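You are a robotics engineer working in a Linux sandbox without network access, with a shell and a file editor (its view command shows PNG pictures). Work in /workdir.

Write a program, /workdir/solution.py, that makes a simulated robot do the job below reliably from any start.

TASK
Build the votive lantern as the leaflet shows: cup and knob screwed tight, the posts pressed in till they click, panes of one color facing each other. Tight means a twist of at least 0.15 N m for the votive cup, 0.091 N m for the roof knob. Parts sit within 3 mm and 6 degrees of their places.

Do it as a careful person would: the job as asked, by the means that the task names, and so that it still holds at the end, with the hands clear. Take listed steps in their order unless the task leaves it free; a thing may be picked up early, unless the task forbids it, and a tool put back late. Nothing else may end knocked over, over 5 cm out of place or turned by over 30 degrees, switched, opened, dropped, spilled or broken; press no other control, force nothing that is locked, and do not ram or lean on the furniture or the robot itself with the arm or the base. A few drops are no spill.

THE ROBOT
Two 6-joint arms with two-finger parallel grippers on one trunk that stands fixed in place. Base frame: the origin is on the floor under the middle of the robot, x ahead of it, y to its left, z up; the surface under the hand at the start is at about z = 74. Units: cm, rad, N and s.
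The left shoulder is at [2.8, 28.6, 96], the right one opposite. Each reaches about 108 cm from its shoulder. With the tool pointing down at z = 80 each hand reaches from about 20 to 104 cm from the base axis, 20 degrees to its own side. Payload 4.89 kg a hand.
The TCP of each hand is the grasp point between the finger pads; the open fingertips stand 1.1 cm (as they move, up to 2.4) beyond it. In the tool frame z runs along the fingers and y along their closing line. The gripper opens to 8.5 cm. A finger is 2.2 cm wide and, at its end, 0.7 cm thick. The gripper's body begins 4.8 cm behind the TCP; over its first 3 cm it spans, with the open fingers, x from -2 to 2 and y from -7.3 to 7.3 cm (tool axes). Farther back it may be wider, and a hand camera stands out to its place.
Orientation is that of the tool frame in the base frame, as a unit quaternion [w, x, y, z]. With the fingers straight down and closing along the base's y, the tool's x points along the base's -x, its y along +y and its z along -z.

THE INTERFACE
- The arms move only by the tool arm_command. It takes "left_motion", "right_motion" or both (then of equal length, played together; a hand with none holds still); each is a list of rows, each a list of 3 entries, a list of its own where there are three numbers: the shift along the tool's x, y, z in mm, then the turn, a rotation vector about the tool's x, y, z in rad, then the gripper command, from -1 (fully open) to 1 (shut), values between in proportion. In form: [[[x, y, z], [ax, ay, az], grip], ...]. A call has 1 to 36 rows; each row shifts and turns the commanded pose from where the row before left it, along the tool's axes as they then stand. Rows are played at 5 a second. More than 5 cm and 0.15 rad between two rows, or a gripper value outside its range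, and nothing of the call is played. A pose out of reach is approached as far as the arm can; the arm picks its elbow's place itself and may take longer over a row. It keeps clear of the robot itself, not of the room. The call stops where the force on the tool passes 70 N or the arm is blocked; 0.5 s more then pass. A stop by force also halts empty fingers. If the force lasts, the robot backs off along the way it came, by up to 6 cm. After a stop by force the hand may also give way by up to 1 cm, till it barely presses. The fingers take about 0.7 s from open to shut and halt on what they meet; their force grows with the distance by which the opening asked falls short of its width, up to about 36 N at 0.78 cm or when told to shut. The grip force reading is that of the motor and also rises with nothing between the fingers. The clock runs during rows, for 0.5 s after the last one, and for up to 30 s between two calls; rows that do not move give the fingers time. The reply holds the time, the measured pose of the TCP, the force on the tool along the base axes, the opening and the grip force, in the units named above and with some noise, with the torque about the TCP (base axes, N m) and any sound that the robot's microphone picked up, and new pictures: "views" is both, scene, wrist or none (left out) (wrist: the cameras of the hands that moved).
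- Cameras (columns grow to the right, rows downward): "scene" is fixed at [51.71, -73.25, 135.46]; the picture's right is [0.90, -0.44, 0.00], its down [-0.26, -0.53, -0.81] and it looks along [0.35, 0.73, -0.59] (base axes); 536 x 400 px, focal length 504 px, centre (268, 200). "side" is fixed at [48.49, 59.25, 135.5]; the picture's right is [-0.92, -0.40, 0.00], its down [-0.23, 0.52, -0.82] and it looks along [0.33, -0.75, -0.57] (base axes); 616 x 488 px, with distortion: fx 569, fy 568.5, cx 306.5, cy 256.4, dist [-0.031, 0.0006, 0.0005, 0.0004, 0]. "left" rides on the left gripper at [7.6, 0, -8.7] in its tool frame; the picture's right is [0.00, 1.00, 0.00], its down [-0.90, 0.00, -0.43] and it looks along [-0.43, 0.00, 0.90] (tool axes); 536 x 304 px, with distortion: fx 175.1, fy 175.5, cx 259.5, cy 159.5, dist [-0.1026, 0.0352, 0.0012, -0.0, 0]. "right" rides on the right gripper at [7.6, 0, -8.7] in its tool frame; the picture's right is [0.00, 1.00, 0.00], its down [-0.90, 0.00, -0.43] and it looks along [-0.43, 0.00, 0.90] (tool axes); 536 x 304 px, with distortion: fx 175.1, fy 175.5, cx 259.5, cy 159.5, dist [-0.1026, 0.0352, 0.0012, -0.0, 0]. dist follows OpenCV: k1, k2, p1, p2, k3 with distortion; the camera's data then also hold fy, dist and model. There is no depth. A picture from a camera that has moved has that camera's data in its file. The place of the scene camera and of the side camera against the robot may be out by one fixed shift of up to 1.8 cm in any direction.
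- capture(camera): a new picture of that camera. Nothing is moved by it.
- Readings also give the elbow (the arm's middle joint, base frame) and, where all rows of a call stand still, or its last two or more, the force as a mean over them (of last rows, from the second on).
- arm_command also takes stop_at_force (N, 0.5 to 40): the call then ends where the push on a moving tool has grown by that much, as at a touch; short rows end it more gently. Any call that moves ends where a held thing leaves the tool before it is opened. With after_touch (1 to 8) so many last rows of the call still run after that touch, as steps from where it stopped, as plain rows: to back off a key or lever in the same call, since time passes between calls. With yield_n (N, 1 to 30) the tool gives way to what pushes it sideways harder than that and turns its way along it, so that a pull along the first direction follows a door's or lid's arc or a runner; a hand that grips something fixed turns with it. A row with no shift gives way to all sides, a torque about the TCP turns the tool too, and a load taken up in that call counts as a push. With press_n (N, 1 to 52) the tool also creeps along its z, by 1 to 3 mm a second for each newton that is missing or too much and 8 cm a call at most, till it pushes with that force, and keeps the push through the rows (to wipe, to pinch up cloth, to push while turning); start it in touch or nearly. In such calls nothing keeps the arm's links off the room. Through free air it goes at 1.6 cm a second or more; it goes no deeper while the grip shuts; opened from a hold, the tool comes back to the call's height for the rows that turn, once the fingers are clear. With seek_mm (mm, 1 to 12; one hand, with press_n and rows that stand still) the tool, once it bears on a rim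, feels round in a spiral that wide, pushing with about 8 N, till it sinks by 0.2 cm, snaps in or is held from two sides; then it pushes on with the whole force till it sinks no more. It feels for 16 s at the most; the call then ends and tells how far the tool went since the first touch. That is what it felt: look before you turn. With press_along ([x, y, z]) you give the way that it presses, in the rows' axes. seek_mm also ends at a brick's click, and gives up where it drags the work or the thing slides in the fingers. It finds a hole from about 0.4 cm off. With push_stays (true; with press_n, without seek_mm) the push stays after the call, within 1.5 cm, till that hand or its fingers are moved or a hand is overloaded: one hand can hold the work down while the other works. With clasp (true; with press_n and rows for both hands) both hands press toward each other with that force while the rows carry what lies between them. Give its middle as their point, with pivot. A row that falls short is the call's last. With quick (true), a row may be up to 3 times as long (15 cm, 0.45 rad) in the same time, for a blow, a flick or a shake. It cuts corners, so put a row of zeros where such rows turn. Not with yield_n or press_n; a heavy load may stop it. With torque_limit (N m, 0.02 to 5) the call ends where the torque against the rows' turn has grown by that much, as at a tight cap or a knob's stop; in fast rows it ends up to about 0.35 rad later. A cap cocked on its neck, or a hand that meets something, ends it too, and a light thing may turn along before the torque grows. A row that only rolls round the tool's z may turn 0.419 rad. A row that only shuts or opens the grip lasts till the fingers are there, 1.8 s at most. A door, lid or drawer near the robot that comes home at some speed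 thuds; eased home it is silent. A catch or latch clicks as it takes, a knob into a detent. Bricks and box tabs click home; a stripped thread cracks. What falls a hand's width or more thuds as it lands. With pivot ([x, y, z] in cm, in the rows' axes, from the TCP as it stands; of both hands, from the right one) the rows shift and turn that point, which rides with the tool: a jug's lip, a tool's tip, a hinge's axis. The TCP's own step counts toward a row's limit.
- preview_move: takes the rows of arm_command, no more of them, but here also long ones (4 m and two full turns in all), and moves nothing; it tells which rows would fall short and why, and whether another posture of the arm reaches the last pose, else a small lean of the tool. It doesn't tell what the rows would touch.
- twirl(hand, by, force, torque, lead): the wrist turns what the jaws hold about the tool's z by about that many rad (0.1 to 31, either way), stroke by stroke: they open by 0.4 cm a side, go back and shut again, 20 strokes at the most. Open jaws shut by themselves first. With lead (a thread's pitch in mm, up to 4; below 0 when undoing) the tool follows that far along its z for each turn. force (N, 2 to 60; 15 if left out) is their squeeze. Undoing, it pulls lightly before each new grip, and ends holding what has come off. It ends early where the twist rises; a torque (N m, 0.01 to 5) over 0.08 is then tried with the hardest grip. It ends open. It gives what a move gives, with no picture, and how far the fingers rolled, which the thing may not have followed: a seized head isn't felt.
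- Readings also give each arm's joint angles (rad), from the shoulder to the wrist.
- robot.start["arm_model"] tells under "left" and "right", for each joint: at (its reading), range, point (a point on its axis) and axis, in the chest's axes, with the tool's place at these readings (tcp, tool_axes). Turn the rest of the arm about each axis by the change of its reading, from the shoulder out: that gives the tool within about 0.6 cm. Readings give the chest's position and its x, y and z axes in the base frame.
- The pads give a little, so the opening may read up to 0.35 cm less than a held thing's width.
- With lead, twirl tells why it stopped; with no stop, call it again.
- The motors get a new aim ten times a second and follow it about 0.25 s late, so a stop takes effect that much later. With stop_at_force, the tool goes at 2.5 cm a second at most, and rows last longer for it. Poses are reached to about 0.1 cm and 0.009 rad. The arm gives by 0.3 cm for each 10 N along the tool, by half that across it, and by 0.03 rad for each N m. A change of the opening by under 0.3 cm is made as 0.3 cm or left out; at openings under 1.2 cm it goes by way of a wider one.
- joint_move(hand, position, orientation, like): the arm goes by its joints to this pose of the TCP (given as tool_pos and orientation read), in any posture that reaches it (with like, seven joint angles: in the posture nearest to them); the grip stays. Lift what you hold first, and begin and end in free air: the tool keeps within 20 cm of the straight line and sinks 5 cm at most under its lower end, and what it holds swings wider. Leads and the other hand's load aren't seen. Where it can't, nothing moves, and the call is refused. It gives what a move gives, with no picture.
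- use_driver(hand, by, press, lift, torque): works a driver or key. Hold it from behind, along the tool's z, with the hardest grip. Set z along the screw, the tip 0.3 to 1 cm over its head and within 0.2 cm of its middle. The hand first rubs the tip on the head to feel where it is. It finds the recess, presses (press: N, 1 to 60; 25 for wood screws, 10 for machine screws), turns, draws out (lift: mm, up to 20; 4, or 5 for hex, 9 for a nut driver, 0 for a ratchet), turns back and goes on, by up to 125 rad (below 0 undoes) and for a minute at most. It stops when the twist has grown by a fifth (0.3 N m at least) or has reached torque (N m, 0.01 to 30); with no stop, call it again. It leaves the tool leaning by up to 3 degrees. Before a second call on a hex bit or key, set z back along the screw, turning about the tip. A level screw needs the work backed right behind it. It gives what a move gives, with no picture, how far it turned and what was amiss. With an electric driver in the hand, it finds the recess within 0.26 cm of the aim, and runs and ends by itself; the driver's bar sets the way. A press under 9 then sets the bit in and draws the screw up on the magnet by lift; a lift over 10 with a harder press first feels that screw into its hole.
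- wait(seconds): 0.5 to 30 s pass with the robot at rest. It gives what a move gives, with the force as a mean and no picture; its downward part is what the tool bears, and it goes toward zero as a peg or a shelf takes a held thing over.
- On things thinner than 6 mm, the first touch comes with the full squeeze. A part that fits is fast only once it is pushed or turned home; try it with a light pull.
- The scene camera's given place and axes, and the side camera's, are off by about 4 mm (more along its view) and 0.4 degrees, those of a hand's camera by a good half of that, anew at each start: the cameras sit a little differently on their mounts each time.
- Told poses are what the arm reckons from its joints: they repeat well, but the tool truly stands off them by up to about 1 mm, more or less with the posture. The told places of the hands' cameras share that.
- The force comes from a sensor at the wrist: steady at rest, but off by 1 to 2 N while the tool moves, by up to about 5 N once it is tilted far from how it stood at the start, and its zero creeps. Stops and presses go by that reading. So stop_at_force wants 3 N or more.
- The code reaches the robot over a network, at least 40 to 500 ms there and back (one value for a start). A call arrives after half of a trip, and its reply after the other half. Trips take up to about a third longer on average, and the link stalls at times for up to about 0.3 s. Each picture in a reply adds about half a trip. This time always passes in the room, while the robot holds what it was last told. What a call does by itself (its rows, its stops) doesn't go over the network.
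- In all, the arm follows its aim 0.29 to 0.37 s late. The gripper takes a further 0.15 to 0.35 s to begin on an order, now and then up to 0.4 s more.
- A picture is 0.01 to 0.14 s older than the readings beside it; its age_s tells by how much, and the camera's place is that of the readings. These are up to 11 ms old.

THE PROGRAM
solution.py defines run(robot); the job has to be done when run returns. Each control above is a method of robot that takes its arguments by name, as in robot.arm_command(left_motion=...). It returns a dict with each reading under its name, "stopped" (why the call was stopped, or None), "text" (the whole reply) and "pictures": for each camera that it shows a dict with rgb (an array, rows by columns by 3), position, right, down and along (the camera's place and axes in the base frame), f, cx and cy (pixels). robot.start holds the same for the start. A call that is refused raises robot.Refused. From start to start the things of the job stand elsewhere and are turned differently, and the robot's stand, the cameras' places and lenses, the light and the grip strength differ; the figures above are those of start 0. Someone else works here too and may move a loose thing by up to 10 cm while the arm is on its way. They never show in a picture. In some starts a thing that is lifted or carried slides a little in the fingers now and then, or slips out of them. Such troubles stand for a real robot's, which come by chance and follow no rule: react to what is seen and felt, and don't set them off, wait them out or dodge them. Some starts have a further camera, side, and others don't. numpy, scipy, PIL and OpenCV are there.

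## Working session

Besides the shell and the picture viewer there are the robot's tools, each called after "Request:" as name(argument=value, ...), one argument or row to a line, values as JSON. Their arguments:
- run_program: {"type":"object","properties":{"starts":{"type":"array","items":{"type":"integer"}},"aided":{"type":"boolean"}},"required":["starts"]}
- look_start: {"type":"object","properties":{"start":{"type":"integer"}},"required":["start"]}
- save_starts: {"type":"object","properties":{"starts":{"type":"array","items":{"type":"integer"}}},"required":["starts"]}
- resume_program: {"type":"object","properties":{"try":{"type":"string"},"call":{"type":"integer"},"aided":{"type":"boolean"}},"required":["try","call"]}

Start 0 reads:
t: 0.0
left_tool_pos: [53.4, 17.1, 101.68]
left_orientation: [0.0, 0.0, 1.0, 0.0]
left_contact_force: [0.0, 0.0, 0.0]
left_ft_torque: [0.0, 0.0, 0.0]
left_opening: 8.53
left_finger_force: 0.3
left_joint angles: [0.23, 0.108, 0.0, 1.784, 1.892, 1.571, 0.23]
left_elbow: [10.28, 40.29, 138.33]
right_tool_pos: [49.94, -25.45, 107.5]
right_orientation: [0.0, 0.001, 1.0, 0.0]
right_contact_force: [0.0, 0.0, 0.0]
right_ft_torque: [0.0, 0.0, 0.0]
right_opening: 8.53
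right_finger_force: 0.0
right_joint angles: [0.072, -0.086, 0.0, 1.827, 1.742, 1.571, 0.072]
right_elbow: [2.3, -41.61, 138.29]
chest position: [-0.01, 0.02, 96.01]
chest axes: [[1.0, -0.0004, 0.0], [0.0004, 1.0, 0.0], [0.0, 0.0, 1.0]]
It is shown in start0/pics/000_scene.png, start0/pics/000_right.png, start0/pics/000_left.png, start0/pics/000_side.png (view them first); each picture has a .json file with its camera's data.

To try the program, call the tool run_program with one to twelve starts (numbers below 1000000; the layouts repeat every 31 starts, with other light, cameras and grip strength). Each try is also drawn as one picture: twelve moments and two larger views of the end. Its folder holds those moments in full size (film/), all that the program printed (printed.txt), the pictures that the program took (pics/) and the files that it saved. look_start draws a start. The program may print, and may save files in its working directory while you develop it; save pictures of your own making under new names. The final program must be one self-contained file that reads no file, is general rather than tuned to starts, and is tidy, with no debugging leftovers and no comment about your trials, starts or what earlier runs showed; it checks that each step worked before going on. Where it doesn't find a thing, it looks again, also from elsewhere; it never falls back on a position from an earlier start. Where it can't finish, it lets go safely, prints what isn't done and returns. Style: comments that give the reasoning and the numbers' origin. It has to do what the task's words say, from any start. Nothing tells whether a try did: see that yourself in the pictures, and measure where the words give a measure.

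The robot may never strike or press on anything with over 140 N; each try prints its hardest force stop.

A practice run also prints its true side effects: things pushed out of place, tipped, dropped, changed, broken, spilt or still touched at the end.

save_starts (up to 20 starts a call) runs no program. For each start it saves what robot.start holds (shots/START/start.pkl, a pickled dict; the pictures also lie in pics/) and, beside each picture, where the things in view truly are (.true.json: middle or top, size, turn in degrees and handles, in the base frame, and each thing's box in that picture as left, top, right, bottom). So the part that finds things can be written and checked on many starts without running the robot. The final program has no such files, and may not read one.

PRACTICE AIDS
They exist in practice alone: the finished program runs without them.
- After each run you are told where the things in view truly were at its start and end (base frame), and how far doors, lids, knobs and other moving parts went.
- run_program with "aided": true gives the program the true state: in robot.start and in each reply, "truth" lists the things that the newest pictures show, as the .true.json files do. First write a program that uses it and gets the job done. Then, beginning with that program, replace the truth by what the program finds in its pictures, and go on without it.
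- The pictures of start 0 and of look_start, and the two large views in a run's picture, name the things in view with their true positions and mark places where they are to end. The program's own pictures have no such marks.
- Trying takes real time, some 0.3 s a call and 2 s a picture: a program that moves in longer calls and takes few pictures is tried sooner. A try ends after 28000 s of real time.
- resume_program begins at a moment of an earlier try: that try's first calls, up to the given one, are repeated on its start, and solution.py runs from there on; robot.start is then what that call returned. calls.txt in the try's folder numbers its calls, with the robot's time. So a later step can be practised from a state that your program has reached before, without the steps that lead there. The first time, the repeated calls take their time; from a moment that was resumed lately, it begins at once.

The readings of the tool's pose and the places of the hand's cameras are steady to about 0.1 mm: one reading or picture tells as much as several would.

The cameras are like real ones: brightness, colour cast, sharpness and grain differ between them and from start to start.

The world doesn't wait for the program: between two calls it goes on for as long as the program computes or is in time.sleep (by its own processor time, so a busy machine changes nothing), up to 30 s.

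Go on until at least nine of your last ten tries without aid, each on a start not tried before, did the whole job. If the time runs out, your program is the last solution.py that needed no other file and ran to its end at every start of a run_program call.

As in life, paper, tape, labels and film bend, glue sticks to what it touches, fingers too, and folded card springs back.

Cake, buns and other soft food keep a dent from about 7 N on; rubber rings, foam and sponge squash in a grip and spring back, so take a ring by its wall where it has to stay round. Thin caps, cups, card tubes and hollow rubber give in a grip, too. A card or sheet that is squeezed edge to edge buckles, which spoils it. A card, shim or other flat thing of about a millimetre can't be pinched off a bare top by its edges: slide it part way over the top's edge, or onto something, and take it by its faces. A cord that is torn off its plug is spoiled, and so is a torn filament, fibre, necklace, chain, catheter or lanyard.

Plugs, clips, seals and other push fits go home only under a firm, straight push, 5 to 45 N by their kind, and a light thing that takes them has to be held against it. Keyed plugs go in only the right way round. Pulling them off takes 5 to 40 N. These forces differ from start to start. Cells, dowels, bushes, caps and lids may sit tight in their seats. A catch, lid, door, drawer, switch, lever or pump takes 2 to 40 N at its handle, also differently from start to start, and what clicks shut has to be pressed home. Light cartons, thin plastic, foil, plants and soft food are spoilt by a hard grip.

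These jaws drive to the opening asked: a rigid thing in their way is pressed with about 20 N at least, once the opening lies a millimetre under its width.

```bash
cd /workdir; ls -laR . | head -50; cat start0/pics/*.json; nproc; free -g; python3 -c "import cv2, scipy, numpy; print(cv2.__version__, scipy.__version__, numpy.__version__)"; pip list 2>/dev/null
```

```text
.:
total 16
drwxr-xr-x  4 agent agent 4096 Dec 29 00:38 .
drwxr-xr-x 22 root  root  4096 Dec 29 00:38 ..
drwxr-xr-x  2 agent agent 4096 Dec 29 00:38 pics
drwxr-xr-x  3 agent agent 4096 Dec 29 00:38 start0

./pics:
total 8
drwxr-xr-x 2 agent agent 4096 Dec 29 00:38 .
drwxr-xr-x 4 agent agent 4096 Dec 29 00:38 ..

./start0:
total 12
drwxr-xr-x 3 agent agent 4096 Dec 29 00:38 .
drwxr-xr-x 4 agent agent 4096 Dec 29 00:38 ..
drwxr-xr-x 2 agent agent 4096 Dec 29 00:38 pics

./start0/pics:
total 1292
drwxr-xr-x 2 agent agent   4096 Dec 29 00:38 .
drwxr-xr-x 3 agent agent   4096 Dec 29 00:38 ..
-rw-r--r-- 1 agent agent    269 Jan  1  1970 000_left.json
-rw-r--r-- 1 agent agent 227961 Jan  1  1970 000_left.png
-rw-r--r-- 1 agent agent    269 Jan  1  1970 000_right.json
-rw-r--r-- 1 agent agent 269823 Jan  1  1970 000_right.png
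-rw-r--r-- 1 agent agent    194 Jan  1  1970 000_scene.json
-rw-r--r-- 1 agent agent 335901 Jan  1  1970 000_scene.png
-rw-r--r-- 1 agent agent    273 Jan  1  1970 000_side.json
-rw-r--r-- 1 agent agent 458631 Jan  1  1970 000_side.png
{"position": [45.82, 17.12, 110.38], "right": [0.0013, 1.0, -0.0008], "down": [0.902, -0.0008, 0.4318], "along": [0.4318, -0.0013, -0.902], "f": 175.1, "cx": 259.5, "cy": 159.5, "fy": 175.5, "dist": [-0.1026, 0.0352, 0.0012, -0.0, 0], "model": "radial", "age_s": 0.018}{"position": [42.46, -25.4, 116.16], "right": [0.0021, 1.0, -0.0007], "down": [0.9019, -0.0017, 0.432], "along": [0.432, -0.0015, -0.9019], "f": 175.1, "cx": 259.5, "cy": 159.5, "fy": 175.5, "dist": [-0.1026, 0.0352, 0.0012, -0.0, 0], "model": "radial", "age_s": 0.017}{"position": [51.71, -73.25, 135.46], "right": [0.8985, -0.439, 0.0], "down": [-0.2589, -0.53, -0.8075], "along": [0.3545, 0.7256, -0.5898], "f": 504.2, "cx": 268.0, "cy": 200.0, "age_s": 0.051}{"position": [48.49, 59.25, 135.5], "right": [-0.9178, -0.3971, 0.0], "down": [-0.2271, 0.5248, -0.8204], "along": [0.3258, -0.7529, -0.5719], "f": 569.0, "cx": 306.5, "cy": 256.4, "fy": 568.5, "dist": [-0.031, 0.0006, 0.0005, 0.0004, 0], "model": "radial", "age_s": 0.044}2
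               total        used        free      shared  buff/cache   available
Mem:               3           0           3           0           0           3
Swap:              0           0           0
4.12.0 1.16.1 2.3.5
```

View /workdir/start0/pics/000_scene.png

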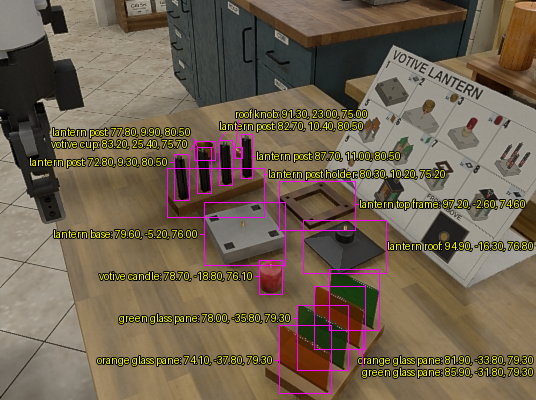

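View /workdir/start0/pics/000_right.png

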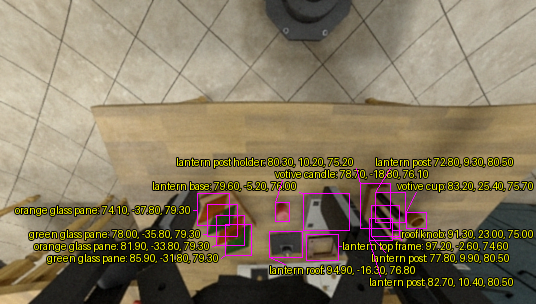

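View /workdir/start0/pics/000_left.png

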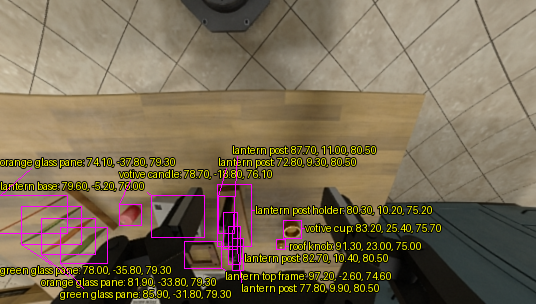

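View /workdir/start0/pics/000_side.png

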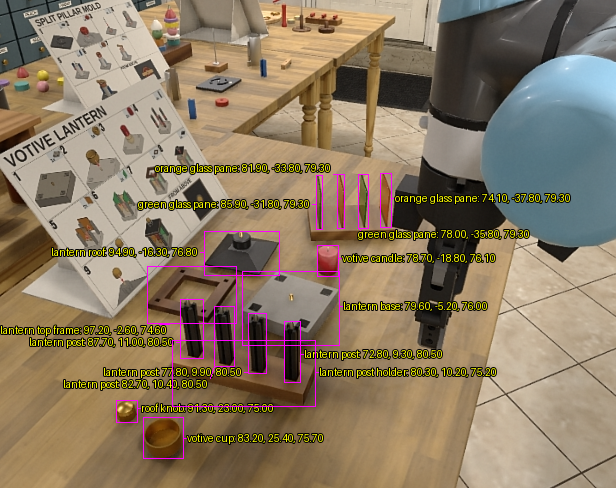

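Request:
save_starts(
  starts=[0,1,2,3,4,5,6,7,8,9,10,11,12,13,14,15],
)

```text
shots/0: start.pkl, pics/000_scene.true.json, pics/000_right.true.json, pics/000_left.true.json, pics/000_side.true.json
shots/1: start.pkl, pics/000_scene.true.json, pics/000_right.true.json, pics/000_left.true.json, pics/000_side.true.json
shots/2: start.pkl, pics/000_scene.true.json, pics/000_right.true.json, pics/000_left.true.json, pics/000_side.true.json
shots/3: start.pkl, pics/000_scene.true.json, pics/000_right.true.json, pics/000_left.true.json, pics/000_side.true.json
shots/4: start.pkl, pics/000_scene.true.json, pics/000_right.true.json, pics/000_left.true.json, pics/000_side.true.json
shots/5: start.pkl, pics/000_scene.true.json, pics/000_right.true.json, pics/000_left.true.json, pics/000_side.true.json
shots/6: start.pkl, pics/000_scene.true.json, pics/000_right.true.json, pics/000_left.true.json, pics/000_side.true.json
shots/7: start.pkl, pics/000_scene.true.json, pics/000_right.true.json, pics/000_left.true.json, pics/000_side.true.json
shots/8: start.pkl, pics/000_scene.true.json, pics/000_right.true.json, pics/000_left.true.json, pics/000_side.true.json
shots/9: start.pkl, pics/000_scene.true.json, pics/000_right.true.json, pics/000_left.true.json, pics/000_side.true.json
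shots/10: start.pkl, pics/000_scene.true.json, pics/000_right.true.json, pics/000_left.true.json, pics/000_side.true.json
shots/11: start.pkl, pics/000_scene.true.json, pics/000_right.true.json, pics/000_left.true.json, pics/000_side.true.json
shots/12: start.pkl, pics/000_scene.true.json, pics/000_right.true.json, pics/000_left.true.json, pics/000_side.true.json
shots/13: start.pkl, pics/000_scene.true.json, pics/000_right.true.json, pics/000_left.true.json, pics/000_side.true.json
shots/14: start.pkl, pics/000_scene.true.json, pics/000_right.true.json, pics/000_left.true.json, pics/000_side.true.json
shots/15: start.pkl, pics/000_scene.true.json, pics/000_right.true.json, pics/000_left.true.json, pics/000_side.true.json
```

Request:
save_starts(
  starts=[16,17,18,19,20,21,22,23,24,25,26,27,28,29,30],
)

```text
shots/16: start.pkl, pics/000_scene.true.json, pics/000_right.true.json, pics/000_left.true.json, pics/000_side.true.json
shots/17: start.pkl, pics/000_scene.true.json, pics/000_right.true.json, pics/000_left.true.json, pics/000_side.true.json
shots/18: start.pkl, pics/000_scene.true.json, pics/000_right.true.json, pics/000_left.true.json, pics/000_side.true.json
shots/19: start.pkl, pics/000_scene.true.json, pics/000_right.true.json, pics/000_left.true.json, pics/000_side.true.json
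shots/20: start.pkl, pics/000_scene.true.json, pics/000_right.true.json, pics/000_left.true.json, pics/000_side.true.json
shots/21: start.pkl, pics/000_scene.true.json, pics/000_right.true.json, pics/000_left.true.json, pics/000_side.true.json
shots/22: start.pkl, pics/000_scene.true.json, pics/000_right.true.json, pics/000_left.true.json, pics/000_side.true.json
shots/23: start.pkl, pics/000_scene.true.json, pics/000_right.true.json, pics/000_left.true.json, pics/000_side.true.json
shots/24: start.pkl, pics/000_scene.true.json, pics/000_right.true.json, pics/000_left.true.json, pics/000_side.true.json
shots/25: start.pkl, pics/000_scene.true.json, pics/000_right.true.json, pics/000_left.true.json, pics/000_side.true.json
shots/26: start.pkl, pics/000_scene.true.json, pics/000_right.true.json, pics/000_left.true.json, pics/000_side.true.json
shots/27: start.pkl, pics/000_scene.true.json, pics/000_right.true.json, pics/000_left.true.json, pics/000_side.true.json
shots/28: start.pkl, pics/000_scene.true.json, pics/000_right.true.json, pics/000_left.true.json, pics/000_side.true.json
shots/29: start.pkl, pics/000_scene.true.json, pics/000_right.true.json, pics/000_left.true.json, pics/000_side.true.json
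shots/30: start.pkl, pics/000_scene.true.json, pics/000_right.true.json, pics/000_left.true.json, pics/000_side.true.json
```

```bash
cd /workdir; ls -R shots/0; cat shots/0/pics/000_scene.true.json; echo; python3 -c "
import pickle
s=pickle.load(open('shots/0/start.pkl','rb'))
for k,v in s.items():
    if k=='pictures':
        for c,p in v.items(): print(c,{kk:(vv if kk!='rgb' else vv.shape) for kk,vv in p.items()})
    else: print(k,':',v)
"
```

```text
shots/0:
pics
start.pkl

shots/0/pics:
000_left.json
000_left.png
000_left.true.json
000_right.json
000_right.png
000_right.true.json
000_scene.json
000_scene.png
000_scene.true.json
000_side.json
000_side.png
000_side.true.json
{"time_s": 0.0, "things": [{"name": "lantern base", "centre": [79.6, -5.2, 76.0], "size": [11.8, 11.8, 4.0], "yaw": 177.0, "tilt": 0, "foot_top_z": [74.0, 78.0], "box": [204, 202, 285, 265]}, {"name": "votive candle", "centre": [78.7, -18.8, 76.1], "size": [3.8, 3.8, 4.3], "yaw": -48.0, "tilt": 0, "foot_top_z": [74.0, 78.3], "box": [259, 260, 282, 294]}, {"name": "orange glass pane", "centre": [74.1, -37.8, 79.3], "size": [7.7, 0.3, 9.5], "yaw": -63.0, "tilt": 0, "foot_top_z": [74.6, 84.1], "box": [279, 325, 331, 393]}, {"name": "green glass pane", "centre": [78.0, -35.8, 79.3], "size": [7.7, 0.3, 9.5], "yaw": -63.0, "tilt": 0, "foot_top_z": [74.6, 84.1], "box": [297, 305, 348, 370]}, {"name": "orange glass pane", "centre": [81.9, -33.8, 79.3], "size": [7.7, 0.3, 9.5], "yaw": -63.0, "tilt": 0, "foot_top_z": [74.6, 84.1], "box": [314, 286, 365, 349]}, {"name": "green glass pane", "centre": [85.9, -31.8, 79.3], "size": [7.7, 0.3, 9.5], "yaw": -63.0, "tilt": 0, "foot_top_z": [74.6, 84.1], "box": [329, 269, 379, 330]}, {"name": "lantern top frame", "centre": [97.2, -2.6, 74.6], "size": [11.2, 11.2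, 1.2], "yaw": -85.0, "tilt": 0, "foot_top_z": [74.0, 75.2], "box": [279, 181, 355, 230]}, {"name": "lantern roof", "centre": [94.9, -16.3, 76.8], "size": [10.8, 10.8, 5.7], "yaw": -83.0, "tilt": 0, "foot_top_z": [74.0, 79.7], "box": [303, 220, 386, 273]}, {"name": "votive cup", "centre": [83.2, 25.4, 75.7], "size": [4.6, 4.6, 3.4], "yaw": 41.0, "tilt": 0, "foot_top_z": [74.0, 77.4], "box": [194, 141, 215, 160]}, {"name": "lantern post", "centre": [72.8, 9.3, 80.5], "size": [1.6, 1.6, 11.9], "yaw": 6.0, "tilt": 0, "foot_top_z": [74.6, 86.5], "box": [174, 154, 189, 200]}, {"name": "lantern post", "centre": [77.8, 9.9, 80.5], "size": [1.6, 1.6, 11.9], "yaw": 6.0, "tilt": 0, "foot_top_z": [74.6, 86.5], "box": [197, 147, 211, 193]}, {"name": "lantern post", "centre": [82.7, 10.4, 80.5], "size": [1.6, 1.6, 11.9], "yaw": 6.0, "tilt": 0, "foot_top_z": [74.6, 86.5], "box": [219, 140, 232, 185]}, {"name": "lantern post", "centre": [87.7, 11.0, 80.5], "size": [1.6, 1.6, 11.9], "yaw": 6.0, "tilt": 0, "foot_top_z": [74.6, 86.5], "box": [241, 134, 252, 178]}, {"name": "roof knob", "centre": [91.3, 23.0, 75.0], "size": [2.6, 2.6, 2.0], "yaw": -152.0, "tilt": 0, "foot_top_z": [74.0, 76.1], "box": [235, 147, 242, 158]}, {"name": "lantern post holder", "centre": [80.3, 10.2, 75.2], "size": [20.0, 5.6, 2.4], "yaw": 6.0, "tilt": 0, "foot_top_z": [74.0, 76.4], "box": [167, 168, 264, 217]}]}
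stopped : None
text : t: 0.0
left_tool_pos: [53.4, 17.1, 101.68]
left_orientation: [0.0, 0.0, 1.0, 0.0]
left_contact_force: [0.0, 0.0, 0.0]
left_ft_torque: [0.0, 0.0, 0.0]
left_opening: 8.53
left_finger_force: 0.3
left_joint angles: [0.23, 0.108, 0.0, 1.784, 1.892, 1.571, 0.23]
left_elbow: [10.28, 40.29, 138.33]
right_tool_pos: [49.94, -25.45, 107.5]
right_orientation: [0.0, 0.001, 1.0, 0.0]
right_contact_force: [0.0, 0.0, 0.0]
right_ft_torque: [0.0, 0.0, 0.0]
right_opening: 8.53
right_finger_force: 0.0
right_joint angles: [0.072, -0.086, 0.0, 1.827, 1.742, 1.571, 0.072]
right_elbow: [2.3, -41.61, 138.29]
chest position: [-0.01, 0.02, 96.01]
chest axes: [[1.0, -0.0004, 0.0], [0.0004, 1.0, 0.0], [0.0, 0.0, 1.0]]
t : 0.0
left_tool_pos : [53.4, 17.1, 101.68]
left_orientation : [0.0, 0.0, 1.0, 0.0]
left_contact_force : [0.0, 0.0, 0.0]
left_ft_torque : [0.0, 0.0, 0.0]
left_opening : 8.53
left_finger_force : 0.3
left_joint angles : [0.23, 0.108, 0.0, 1.784, 1.892, 1.571, 0.23]
left_elbow : [10.28, 40.29, 138.33]
right_tool_pos : [49.94, -25.45, 107.5]
right_orientation : [0.0, 0.001, 1.0, 0.0]
right_contact_force : [0.0, 0.0, 0.0]
right_ft_torque : [0.0, 0.0, 0.0]
right_opening : 8.53
right_finger_force : 0.0
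right_joint angles : [0.072, -0.086, 0.0, 1.827, 1.742, 1.571, 0.072]
right_elbow : [2.3, -41.61, 138.29]
chest position : [-0.01, 0.02, 96.01]
chest axes : [[1.0, -0.0004, 0.0], [0.0004, 1.0, 0.0], [0.0, 0.0, 1.0]]
scene {'position': array([ 51.71, -73.25, 135.46]), 'right': array([ 0.8985, -0.439 ,  0.    ]), 'down': array([-0.2589, -0.53  , -0.8075]), 'along': array([ 0.3545,  0.7256, -0.5898]), 'f': 504.2, 'cx': 268.0, 'cy': 200.0, 'age_s': 0.051, 'rgb': (400, 536, 3)}
right {'position': array([ 42.46, -25.4 , 116.16]), 'right': array([ 2.1e-03,  1.0e+00, -7.0e-04]), 'down': array([ 0.9019, -0.0017,  0.432 ]), 'along': array([ 0.432 , -0.0015, -0.9019]), 'f': 175.1, 'cx': 259.5, 'cy': 159.5, 'fy': 175.5, 'dist': array([-0.1026,  0.0352,  0.0012, -0.    ,  0.    ]), 'model': 'radial', 'age_s': 0.017, 'rgb': (304, 536, 3)}
left {'position': array([ 45.82,  17.12, 110.38]), 'right': array([ 1.3e-03,  1.0e+00, -8.0e-04]), 'down': array([ 9.020e-01, -8.000e-04,  4.318e-01]), 'along': array([ 0.4318, -0.0013, -0.902 ]), 'f': 175.1, 'cx': 259.5, 'cy': 159.5, 'fy': 175.5, 'dist': array([-0.1026,  0.0352,  0.0012, -0.    ,  0.    ]), 'model': 'radial', 'age_s': 0.018, 'rgb': (304, 536, 3)}
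side {'position': array([ 48.49,  59.25, 135.5 ]), 'right': array([-0.9178, -0.3971,  0.    ]), 'down': array([-0.2271,  0.5248, -0.8204]), 'along': array([ 0.3258, -0.7529, -0.5719]), 'f': 569.0, 'cx': 306.5, 'cy': 256.4, 'fy': 568.5, 'dist': array([-0.031 ,  0.0006,  0.0005,  0.0004,  0.    ]), 'model': 'radial', 'age_s': 0.044, 'rgb': (488, 616, 3)}
arm_model : {'left': {'at': [0.23021, 0.10856, 0.0, 1.78338, 1.89211, 1.57062, 0.23021], 'range': [[-2.96706, 2.96706], [-1.65806, 1.95477], [0.0, 0.0], [0.03491, 2.86234], [-1.15192, 4.76475], [-2.96706, 2.96706], [-3.05433, 3.05433]], 'point': [[6.0, 42.0, 0.0], [2.85, 28.56, 0.0], [2.85, 28.56, 0.0], [10.32, 40.27, 42.25], [46.54, 31.78, 29.88], [43.64, 19.42, 29.88], [53.38, 17.14, 19.88]], 'axis': [[0.0, 0.0, -1.0], [0.2281, 0.9736, 0.0], [0.0, 0.0, 0.0], [0.2281, 0.9736, 0.0], [-0.2281, -0.9736, 0.0], [0.9736, -0.2281, 0.0003], [-0.0002, 0.0002, 1.0]], 'slides': [False, False, False, False, False, False, False], 'tcp': [53.38, 17.13, 5.68], 'tool_axes': [[-1.0, -0.0001, -0.0002], [-0.0001, 1.0, -0.0002], [0.0002, -0.0002, -1.0]]}, 'right': {'at': [0.07138, -0.08535, 0.0, 1.82666, 1.74184, 1.5708, 0.07191], 'range': [[-2.96706, 2.96706], [-1.65806, 1.95477], [0.0, 0.0], [0.03491, 2.86234], [-1.15192, 4.76475], [-2.96706, 2.96706], [-3.05433, 3.05433]], 'point': [[6.0, -42.0, 0.0], [5.02, -28.24, 0.0], [5.02, -28.24, 0.0], [2.33, -41.56, 42.34], [40.87, -38.81, 35.7], [39.96, -26.14, 35.7], [49.94, -25.43, 25.7]], 'axis': [[0.0, 0.0, 1.0], [-0.0713, 0.9975, 0.0], [0.0, 0.0, 0.0], [-0.0713, 0.9975, 0.0], [0.0713, -0.9975, 0.0], [-0.9975, -0.0713, -0.0005], [0.0005, 0.0, -1.0]], 'slides': [False, False, False, False, False, False, False], 'tcp': [49.95, -25.43, 11.5], 'tool_axes': [[-1.0, 0.0006, -0.0005], [0.0006, 1.0,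 0.0], [0.0005, 0.0, -1.0]]}}
```

```bash
cd /workdir; mkdir -p tmp; cat > tmp/crop.py <<'E'
import sys,cv2
f,x0,y0,x1,y1,s=sys.argv[1],*map(int,sys.argv[2:7])
im=cv2.imread(f)[y0:y1,x0:x1]
cv2.imwrite(sys.argv[7] if len(sys.argv)>7 else 'tmp/c.png',cv2.resize(im,None,fx=s,fy=s,interpolation=cv2.INTER_CUBIC))
E
python3 tmp/crop.py shots/0/pics/000_side.png 0 80 260 330 5 tmp/a.png; python3 tmp/crop.py shots/0/pics/000_side.png 100 150 420 480 4 tmp/b.png
python3 - <<'E'
import json,glob,pickle
for i in range(31):
    th={}
    s=pickle.load(open(f'shots/{i}/start.pkl','rb'))
    for f in sorted(glob.glob(f'shots/{i}/pics/*.true.json')):
        for t in json.load(open(f))['things']:
            th[(t['name'],tuple(t['centre']))]=t
    print('---',i,list(s['pictures']),s['left_tool_pos'],s['right_tool_pos'],s['chest position'], s['pictures']['scene']['position'], s['pictures']['left']['f'], s['pictures']['left']['rgb'].shape)
    if i<5:
      for k in sorted(th): t=th[k];print('  ',t['name'],t['centre'],t['size'],t['yaw'],t['foot_top_z'])
E
```

```text
--- 0 ['scene', 'right', 'left', 'side'] [53.4, 17.1, 101.68] [49.94, -25.45, 107.5] [-0.01, 0.02, 96.01] [ 51.71 -73.25 135.46] 175.1 (304, 536, 3)
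   green glass pane [78.0, -35.8, 79.3] [7.7, 0.3, 9.5] -63.0 [74.6, 84.1]
   green glass pane [85.9, -31.8, 79.3] [7.7, 0.3, 9.5] -63.0 [74.6, 84.1]
   lantern base [79.6, -5.2, 76.0] [11.8, 11.8, 4.0] 177.0 [74.0, 78.0]
   lantern post [72.8, 9.3, 80.5] [1.6, 1.6, 11.9] 6.0 [74.6, 86.5]
   lantern post [77.8, 9.9, 80.5] [1.6, 1.6, 11.9] 6.0 [74.6, 86.5]
   lantern post [82.7, 10.4, 80.5] [1.6, 1.6, 11.9] 6.0 [74.6, 86.5]
   lantern post [87.7, 11.0, 80.5] [1.6, 1.6, 11.9] 6.0 [74.6, 86.5]
   lantern post holder [80.3, 10.2, 75.2] [20.0, 5.6, 2.4] 6.0 [74.0, 76.4]
   lantern roof [94.9, -16.3, 76.8] [10.8, 10.8, 5.7] -83.0 [74.0, 79.7]
   lantern top frame [97.2, -2.6, 74.6] [11.2, 11.2, 1.2] -85.0 [74.0, 75.2]
   orange glass pane [74.1, -37.8, 79.3] [7.7, 0.3, 9.5] -63.0 [74.6, 84.1]
   orange glass pane [81.9, -33.8, 79.3] [7.7, 0.3, 9.5] -63.0 [74.6, 84.1]
   roof knob [91.3, 23.0, 75.0] [2.6, 2.6, 2.0] -152.0 [74.0, 76.1]
   votive candle [78.7, -18.8, 76.1] [3.8, 3.8, 4.3] -48.0 [74.0, 78.3]
   votive cup [83.2, 25.4, 75.7] [4.6, 4.6, 3.4] 41.0 [74.0, 77.4]
--- 1 ['scene', 'right', 'left', 'side'] [65.24, 30.32, 107.07] [66.63, -26.2, 101.63] [-0.03, -0.0, 96.01] [ 95.85  52.57 149.96] 175.1 (304, 536, 3)
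   glass pane holder [90.0, -26.1, 75.1] [10.0, 17.0, 2.2] -88.0 [74.0, 76.2]
   green glass pane [87.8, -26.2, 79.3] [7.7, 0.3, 9.5] -88.0 [74.6, 84.1]
   green glass pane [96.6, -25.8, 79.3] [7.7, 0.3, 9.5] -88.0 [74.6, 84.1]
   lantern base [78.2, -3.6, 76.0] [11.8, 11.8, 4.0] -86.0 [74.0, 78.0]
   lantern post [79.1, 25.2, 80.5] [1.6, 1.6, 11.9] -27.0 [74.6, 86.5]
   lantern post [83.5, 22.9, 80.5] [1.6, 1.6, 11.9] -27.0 [74.6, 86.5]
   lantern post [88.0, 20.6, 80.5] [1.6, 1.6, 11.9] -27.0 [74.6, 86.5]
   lantern post [92.4, 18.3, 80.5] [1.6, 1.6, 11.9] -27.0 [74.6, 86.5]
   lantern post holder [85.8, 21.7, 75.2] [20.0, 5.6, 2.4] -27.0 [74.0, 76.4]
   lantern roof [94.6, -10.9, 76.8] [10.8, 10.8, 5.7] -100.0 [74.0, 79.7]
   lantern top frame [94.2, 4.0, 74.6] [11.2, 11.2, 1.2] -177.0 [74.0, 75.2]
   orange glass pane [83.4, -26.3, 79.3] [7.7, 0.3, 9.5] -88.0 [74.6, 84.1]
   orange glass pane [92.2, -26.0, 79.3] [7.7, 0.3, 9.5] -88.0 [74.6, 84.1]
   roof knob [71.5, -15.9, 75.0] [2.6, 2.6, 2.0] -114.0 [74.0, 76.1]
   votive candle [57.8, -3.2, 76.1] [3.8, 3.8, 4.3] 42.0 [74.0, 78.3]
   votive cup [67.4, 28.2, 75.7] [4.6, 4.6, 3.4] -28.0 [74.0, 77.4]
--- 2 ['scene', 'right', 'left', 'side'] [51.69, 32.67, 105.58] [53.85, -15.46, 108.24] [0.02, 0.0, 96.0] [ 35.53 -62.47 133.62] 175.1 (304, 536, 3)
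   green glass pane [88.5, -24.1, 79.3] [7.7, 0.3, 9.5] -94.0 [74.6, 84.1]
   green glass pane [97.3, -24.7, 79.3] [7.7, 0.3, 9.5] -94.0 [74.6, 84.1]
   lantern base [64.3, 13.2, 76.0] [11.8, 11.8, 4.0] 88.0 [74.0, 78.0]
   lantern post [75.7, 16.3, 80.5] [1.6, 1.6, 11.9] -4.0 [74.6, 86.5]
   lantern post [80.6, 16.0, 80.5] [1.6, 1.6, 11.9] -4.0 [74.6, 86.5]
   lantern post [85.6, 15.7, 80.5] [1.6, 1.6, 11.9] -4.0 [74.6, 86.5]
   lantern post [90.6, 15.3, 80.5] [1.6, 1.6, 11.9] -4.0 [74.6, 86.5]
   lantern roof [96.1, -7.7, 76.8] [10.8, 10.8, 5.7] -90.0 [74.0, 79.7]
   lantern top frame [80.6, 2.8, 74.6] [11.2, 11.2, 1.2] -116.0 [74.0, 75.2]
   orange glass pane [84.1, -23.7, 79.3] [7.7, 0.3, 9.5] -94.0 [74.6, 84.1]
   orange glass pane [92.9, -24.4, 79.3] [7.7, 0.3, 9.5] -94.0 [74.6, 84.1]
   roof knob [81.0, -13.8, 75.0] [2.6, 2.6, 2.0] -60.0 [74.0, 76.1]
   votive candle [69.0, -16.3, 76.1] [3.8, 3.8, 4.3] 16.0 [74.0, 78.3]
   votive cup [91.1, 26.6, 75.7] [4.6, 4.6, 3.4] -35.0 [74.0, 77.4]
--- 3 ['scene', 'right', 'left', 'side'] [60.6, 27.96, 99.32] [60.29, -22.77, 99.59] [0.01, -0.0, 95.99] [128.26 -18.98 148.93] 175.1 (304, 536, 3)
   glass pane holder [70.8, -28.3, 75.1] [10.0, 17.0, 2.2] -72.0 [74.0, 76.2]
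   green glass pane [68.7, -28.9, 79.3] [7.7, 0.3, 9.5] -72.0 [74.6, 84.1]
   green glass pane [77.1, -26.3, 79.3] [7.7, 0.3, 9.5] -72.0 [74.6, 84.1]
   lantern base [61.3, -9.5, 76.0] [11.8, 11.8, 4.0] -13.0 [74.0, 78.0]
   lantern post [77.8, 22.2, 80.5] [1.6, 1.6, 11.9] -22.0 [74.6, 86.5]
   lantern post [82.4, 20.4, 80.5] [1.6, 1.6, 11.9] -22.0 [74.6, 86.5]
   lantern post [87.1, 18.5, 80.5] [1.6, 1.6, 11.9] -22.0 [74.6, 86.5]
   lantern post [91.7, 16.7, 80.5] [1.6, 1.6, 11.9] -22.0 [74.6, 86.5]
   lantern post holder [84.7, 19.5, 75.2] [20.0, 5.6, 2.4] -22.0 [74.0, 76.4]
   lantern roof [93.6, -10.0, 76.8] [10.8, 10.8, 5.7] -75.0 [74.0, 79.7]
   lantern top frame [90.0, 5.3, 74.6] [11.2, 11.2, 1.2] -83.0 [74.0, 75.2]
   orange glass pane [64.6, -30.3, 79.3] [7.7, 0.3, 9.5] -72.0 [74.6, 84.1]
   orange glass pane [72.9, -27.6, 79.3] [7.7, 0.3, 9.5] -72.0 [74.6, 84.1]
   roof knob [72.2, -16.0, 75.0] [2.6, 2.6, 2.0] 165.0 [74.0, 76.1]
   votive candle [87.7, -30.3, 76.1] [3.8, 3.8, 4.3] 19.0 [74.0, 78.3]
   votive cup [61.4, 7.7, 75.7] [4.6, 4.6, 3.4] 132.0 [74.0, 77.4]
--- 4 ['scene', 'right', 'left', 'side'] [65.19, 36.67, 98.7] [54.67, -12.12, 109.23] [-0.01, -0.01, 96.02] [ 88.84 -58.42 150.41] 175.1 (304, 536, 3)
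   green glass pane [84.4, -20.1, 79.3] [7.7, 0.3, 9.5] -109.0 [74.6, 84.1]
   green glass pane [92.7, -23.0, 79.3] [7.7, 0.3, 9.5] -109.0 [74.6, 84.1]
   lantern base [76.2, 5.4, 76.0] [11.8, 11.8, 4.0] -80.0 [74.0, 78.0]
   lantern post [68.7, 25.6, 80.5] [1.6, 1.6, 11.9] 10.0 [74.6, 86.5]
   lantern post [73.6, 26.5, 80.5] [1.6, 1.6, 11.9] 10.0 [74.6, 86.5]
   lantern post [78.6, 27.3, 80.5] [1.6, 1.6, 11.9] 10.0 [74.6, 86.5]
   lantern post [83.5, 28.2, 80.5] [1.6, 1.6, 11.9] 10.0 [74.6, 86.5]
   lantern post holder [76.1, 26.9, 75.2] [20.0, 5.6, 2.4] 10.0 [74.0, 76.4]
   lantern roof [92.3, -5.1, 76.8] [10.8, 10.8, 5.7] 8.0 [74.0, 79.7]
   lantern top frame [93.0, 13.5, 74.6] [11.2, 11.2, 1.2] -100.0 [74.0, 75.2]
   orange glass pane [80.2, -18.7, 79.3] [7.7, 0.3, 9.5] -109.0 [74.6, 84.1]
   orange glass pane [88.5, -21.6, 79.3] [7.7, 0.3, 9.5] -109.0 [74.6, 84.1]
   roof knob [98.5, 34.0, 75.0] [2.6, 2.6, 2.0] 28.0 [74.0, 76.1]
   votive candle [59.9, 8.1, 76.1] [3.8, 3.8, 4.3] 138.0 [74.0, 78.3]
   votive cup [63.8, -5.1, 75.7] [4.6, 4.6, 3.4] 97.0 [74.0, 77.4]
--- 5 ['scene', 'right', 'left', 'side'] [55.08, 25.34, 109.57] [66.66, -21.39, 105.42] [-0.01, 0.0, 96.0] [ 93.23  45.35 157.12] 175.1 (304, 536, 3)
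--- 6 ['scene', 'right', 'left', 'side'] [67.14, 25.5, 105.0] [49.75, -25.79, 108.23] [0.01, 0.01, 96.01] [ 61.53 -76.66 144.15] 175.1 (304, 536, 3)
--- 7 ['scene', 'right', 'left', 'side'] [64.77, 24.25, 109.12] [61.3, -26.41, 109.52] [0.01, -0.0, 96.0] [121.27 -26.89 154.03] 175.1 (304, 536, 3)
--- 8 ['scene', 'right', 'left', 'side'] [63.25, 43.8, 102.85] [54.84, -11.7, 106.85] [0.01, 0.01, 96.01] [ 41.33 -72.85 171.06] 175.1 (304, 536, 3)
--- 9 ['scene', 'right', 'left', 'side'] [53.28, 17.4, 109.36] [60.73, -31.52, 105.44] [-0.01, 0.01, 96.0] [ 90.28  45.65 155.57] 175.1 (304, 536, 3)
--- 10 ['scene', 'right', 'left', 'side'] [61.8, 29.92, 105.46] [53.41, -17.06, 101.17] [-0.0, 0.01, 96.0] [ 37.43 -78.96 167.46] 175.1 (304, 536, 3)
--- 11 ['scene', 'right', 'left', 'side'] [55.18, 9.51, 103.83] [61.82, -46.33, 100.46] [-0.01, 0.02, 95.99] [ 63.42  52.47 140.83] 175.1 (304, 536, 3)
--- 12 ['scene', 'right', 'left', 'side'] [51.2, 22.8, 108.21] [60.26, -23.29, 107.31] [0.03, -0.01, 96.0] [ 29.06  80.85 162.03] 175.1 (304, 536, 3)
--- 13 ['scene', 'right', 'left', 'side'] [64.41, 27.43, 99.9] [65.47, -21.11, 107.03] [-0.01, 0.01, 96.0] [ 63.54  51.26 159.72] 175.1 (304, 536, 3)
--- 14 ['scene', 'right', 'left', 'side'] [53.69, 28.46, 108.31] [53.65, -16.4, 107.01] [0.01, -0.01, 95.98] [ 45.15 -62.7  145.83] 175.1 (304, 536, 3)
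--- 15 ['scene', 'right', 'left', 'side'] [67.16, 22.52, 101.07] [38.46, -61.51, 100.46] [-0.01, -0.01, 96.01] [ 47.82 -71.07 171.03] 175.1 (304, 536, 3)
--- 16 ['scene', 'right', 'left', 'side'] [59.79, 19.12, 109.13] [62.07, -31.95, 104.4] [0.02, 0.0, 95.99] [ 69.63  39.15 161.07] 175.1 (304, 536, 3)
--- 17 ['scene', 'right', 'left', 'side'] [65.53, 42.31, 105.87] [63.54, -27.96, 104.67] [0.01, 0.0, 96.0] [ 83.78  69.3  146.85] 175.1 (304, 536, 3)
--- 18 ['scene', 'right', 'left', 'side'] [58.9, 28.57, 99.48] [40.61, -58.94, 107.55] [-0.01, -0.02, 96.0] [ 29.74 -67.7  164.87] 175.1 (304, 536, 3)
--- 19 ['scene', 'right', 'left', 'side'] [49.63, 26.15, 109.18] [51.89, -21.19, 104.03] [0.01, -0.01, 96.01] [ 37.32  66.96 134.19] 175.1 (304, 536, 3)
--- 20 ['scene', 'right', 'left', 'side'] [59.04, 24.78, 107.77] [39.64, -60.14, 100.28] [-0.01, 0.0, 96.01] [ 52.01 -74.57 168.16] 175.1 (304, 536, 3)
--- 21 ['scene', 'right', 'left', 'side'] [53.89, 15.51, 100.42] [67.47, -32.42, 100.74] [-0.0, -0.01, 96.01] [ 34.27  44.79 182.92] 175.1 (304, 536, 3)
--- 22 ['scene', 'right', 'left', 'side'] [71.84, 32.01, 100.55] [64.29, -19.66, 100.81] [-0.02, 0.0, 95.99] [142.68 -45.29 176.16] 175.1 (304, 536, 3)
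--- 23 ['scene', 'right', 'left', 'side'] [63.1, 23.37, 104.2] [51.61, -21.76, 109.43] [-0.0, -0.0, 96.01] [112.6  -62.28 140.55] 175.1 (304, 536, 3)
--- 24 ['scene', 'right', 'left', 'side'] [66.92, 24.66, 100.09] [52.72, -19.04, 106.91] [-0.01, 0.0, 96.0] [ 46.67 -63.54 143.56] 175.1 (304, 536, 3)
--- 25 ['scene', 'right', 'left', 'side'] [52.13, 20.37, 99.15] [59.46, -32.81, 100.93] [-0.0, -0.0, 95.99] [ 49.62  56.86 141.22] 175.1 (304, 536, 3)
--- 26 ['scene', 'right', 'left', 'side'] [54.62, 24.45, 108.34] [69.24, -29.07, 104.77] [0.01, -0.02, 95.99] [ 54.35  65.75 134.83] 175.1 (304, 536, 3)
--- 27 ['scene', 'right', 'left', 'side'] [59.59, 28.5, 109.69] [53.5, -16.68, 109.68] [-0.0, 0.0, 96.0] [143.58   2.41 142.01] 175.1 (304, 536, 3)
--- 28 ['scene', 'right', 'left', 'side'] [49.97, 25.4, 104.12] [57.65, -21.53, 106.01] [-0.01, -0.01, 95.99] [ 60.95 -71.11 145.95] 175.1 (304, 536, 3)
--- 29 ['scene', 'right', 'left', 'side'] [65.27, 26.42, 106.33] [69.11, -31.85, 101.56] [-0.01, -0.02, 96.01] [123.54 -31.39 146.93] 175.1 (304, 536, 3)
--- 30 ['scene', 'right', 'left', 'side'] [52.42, 29.65, 101.75] [41.75, -56.06, 111.48] [-0.01, 0.01, 96.0] [ 24.79 -54.28 170.33] 175.1 (304, 536, 3)
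```

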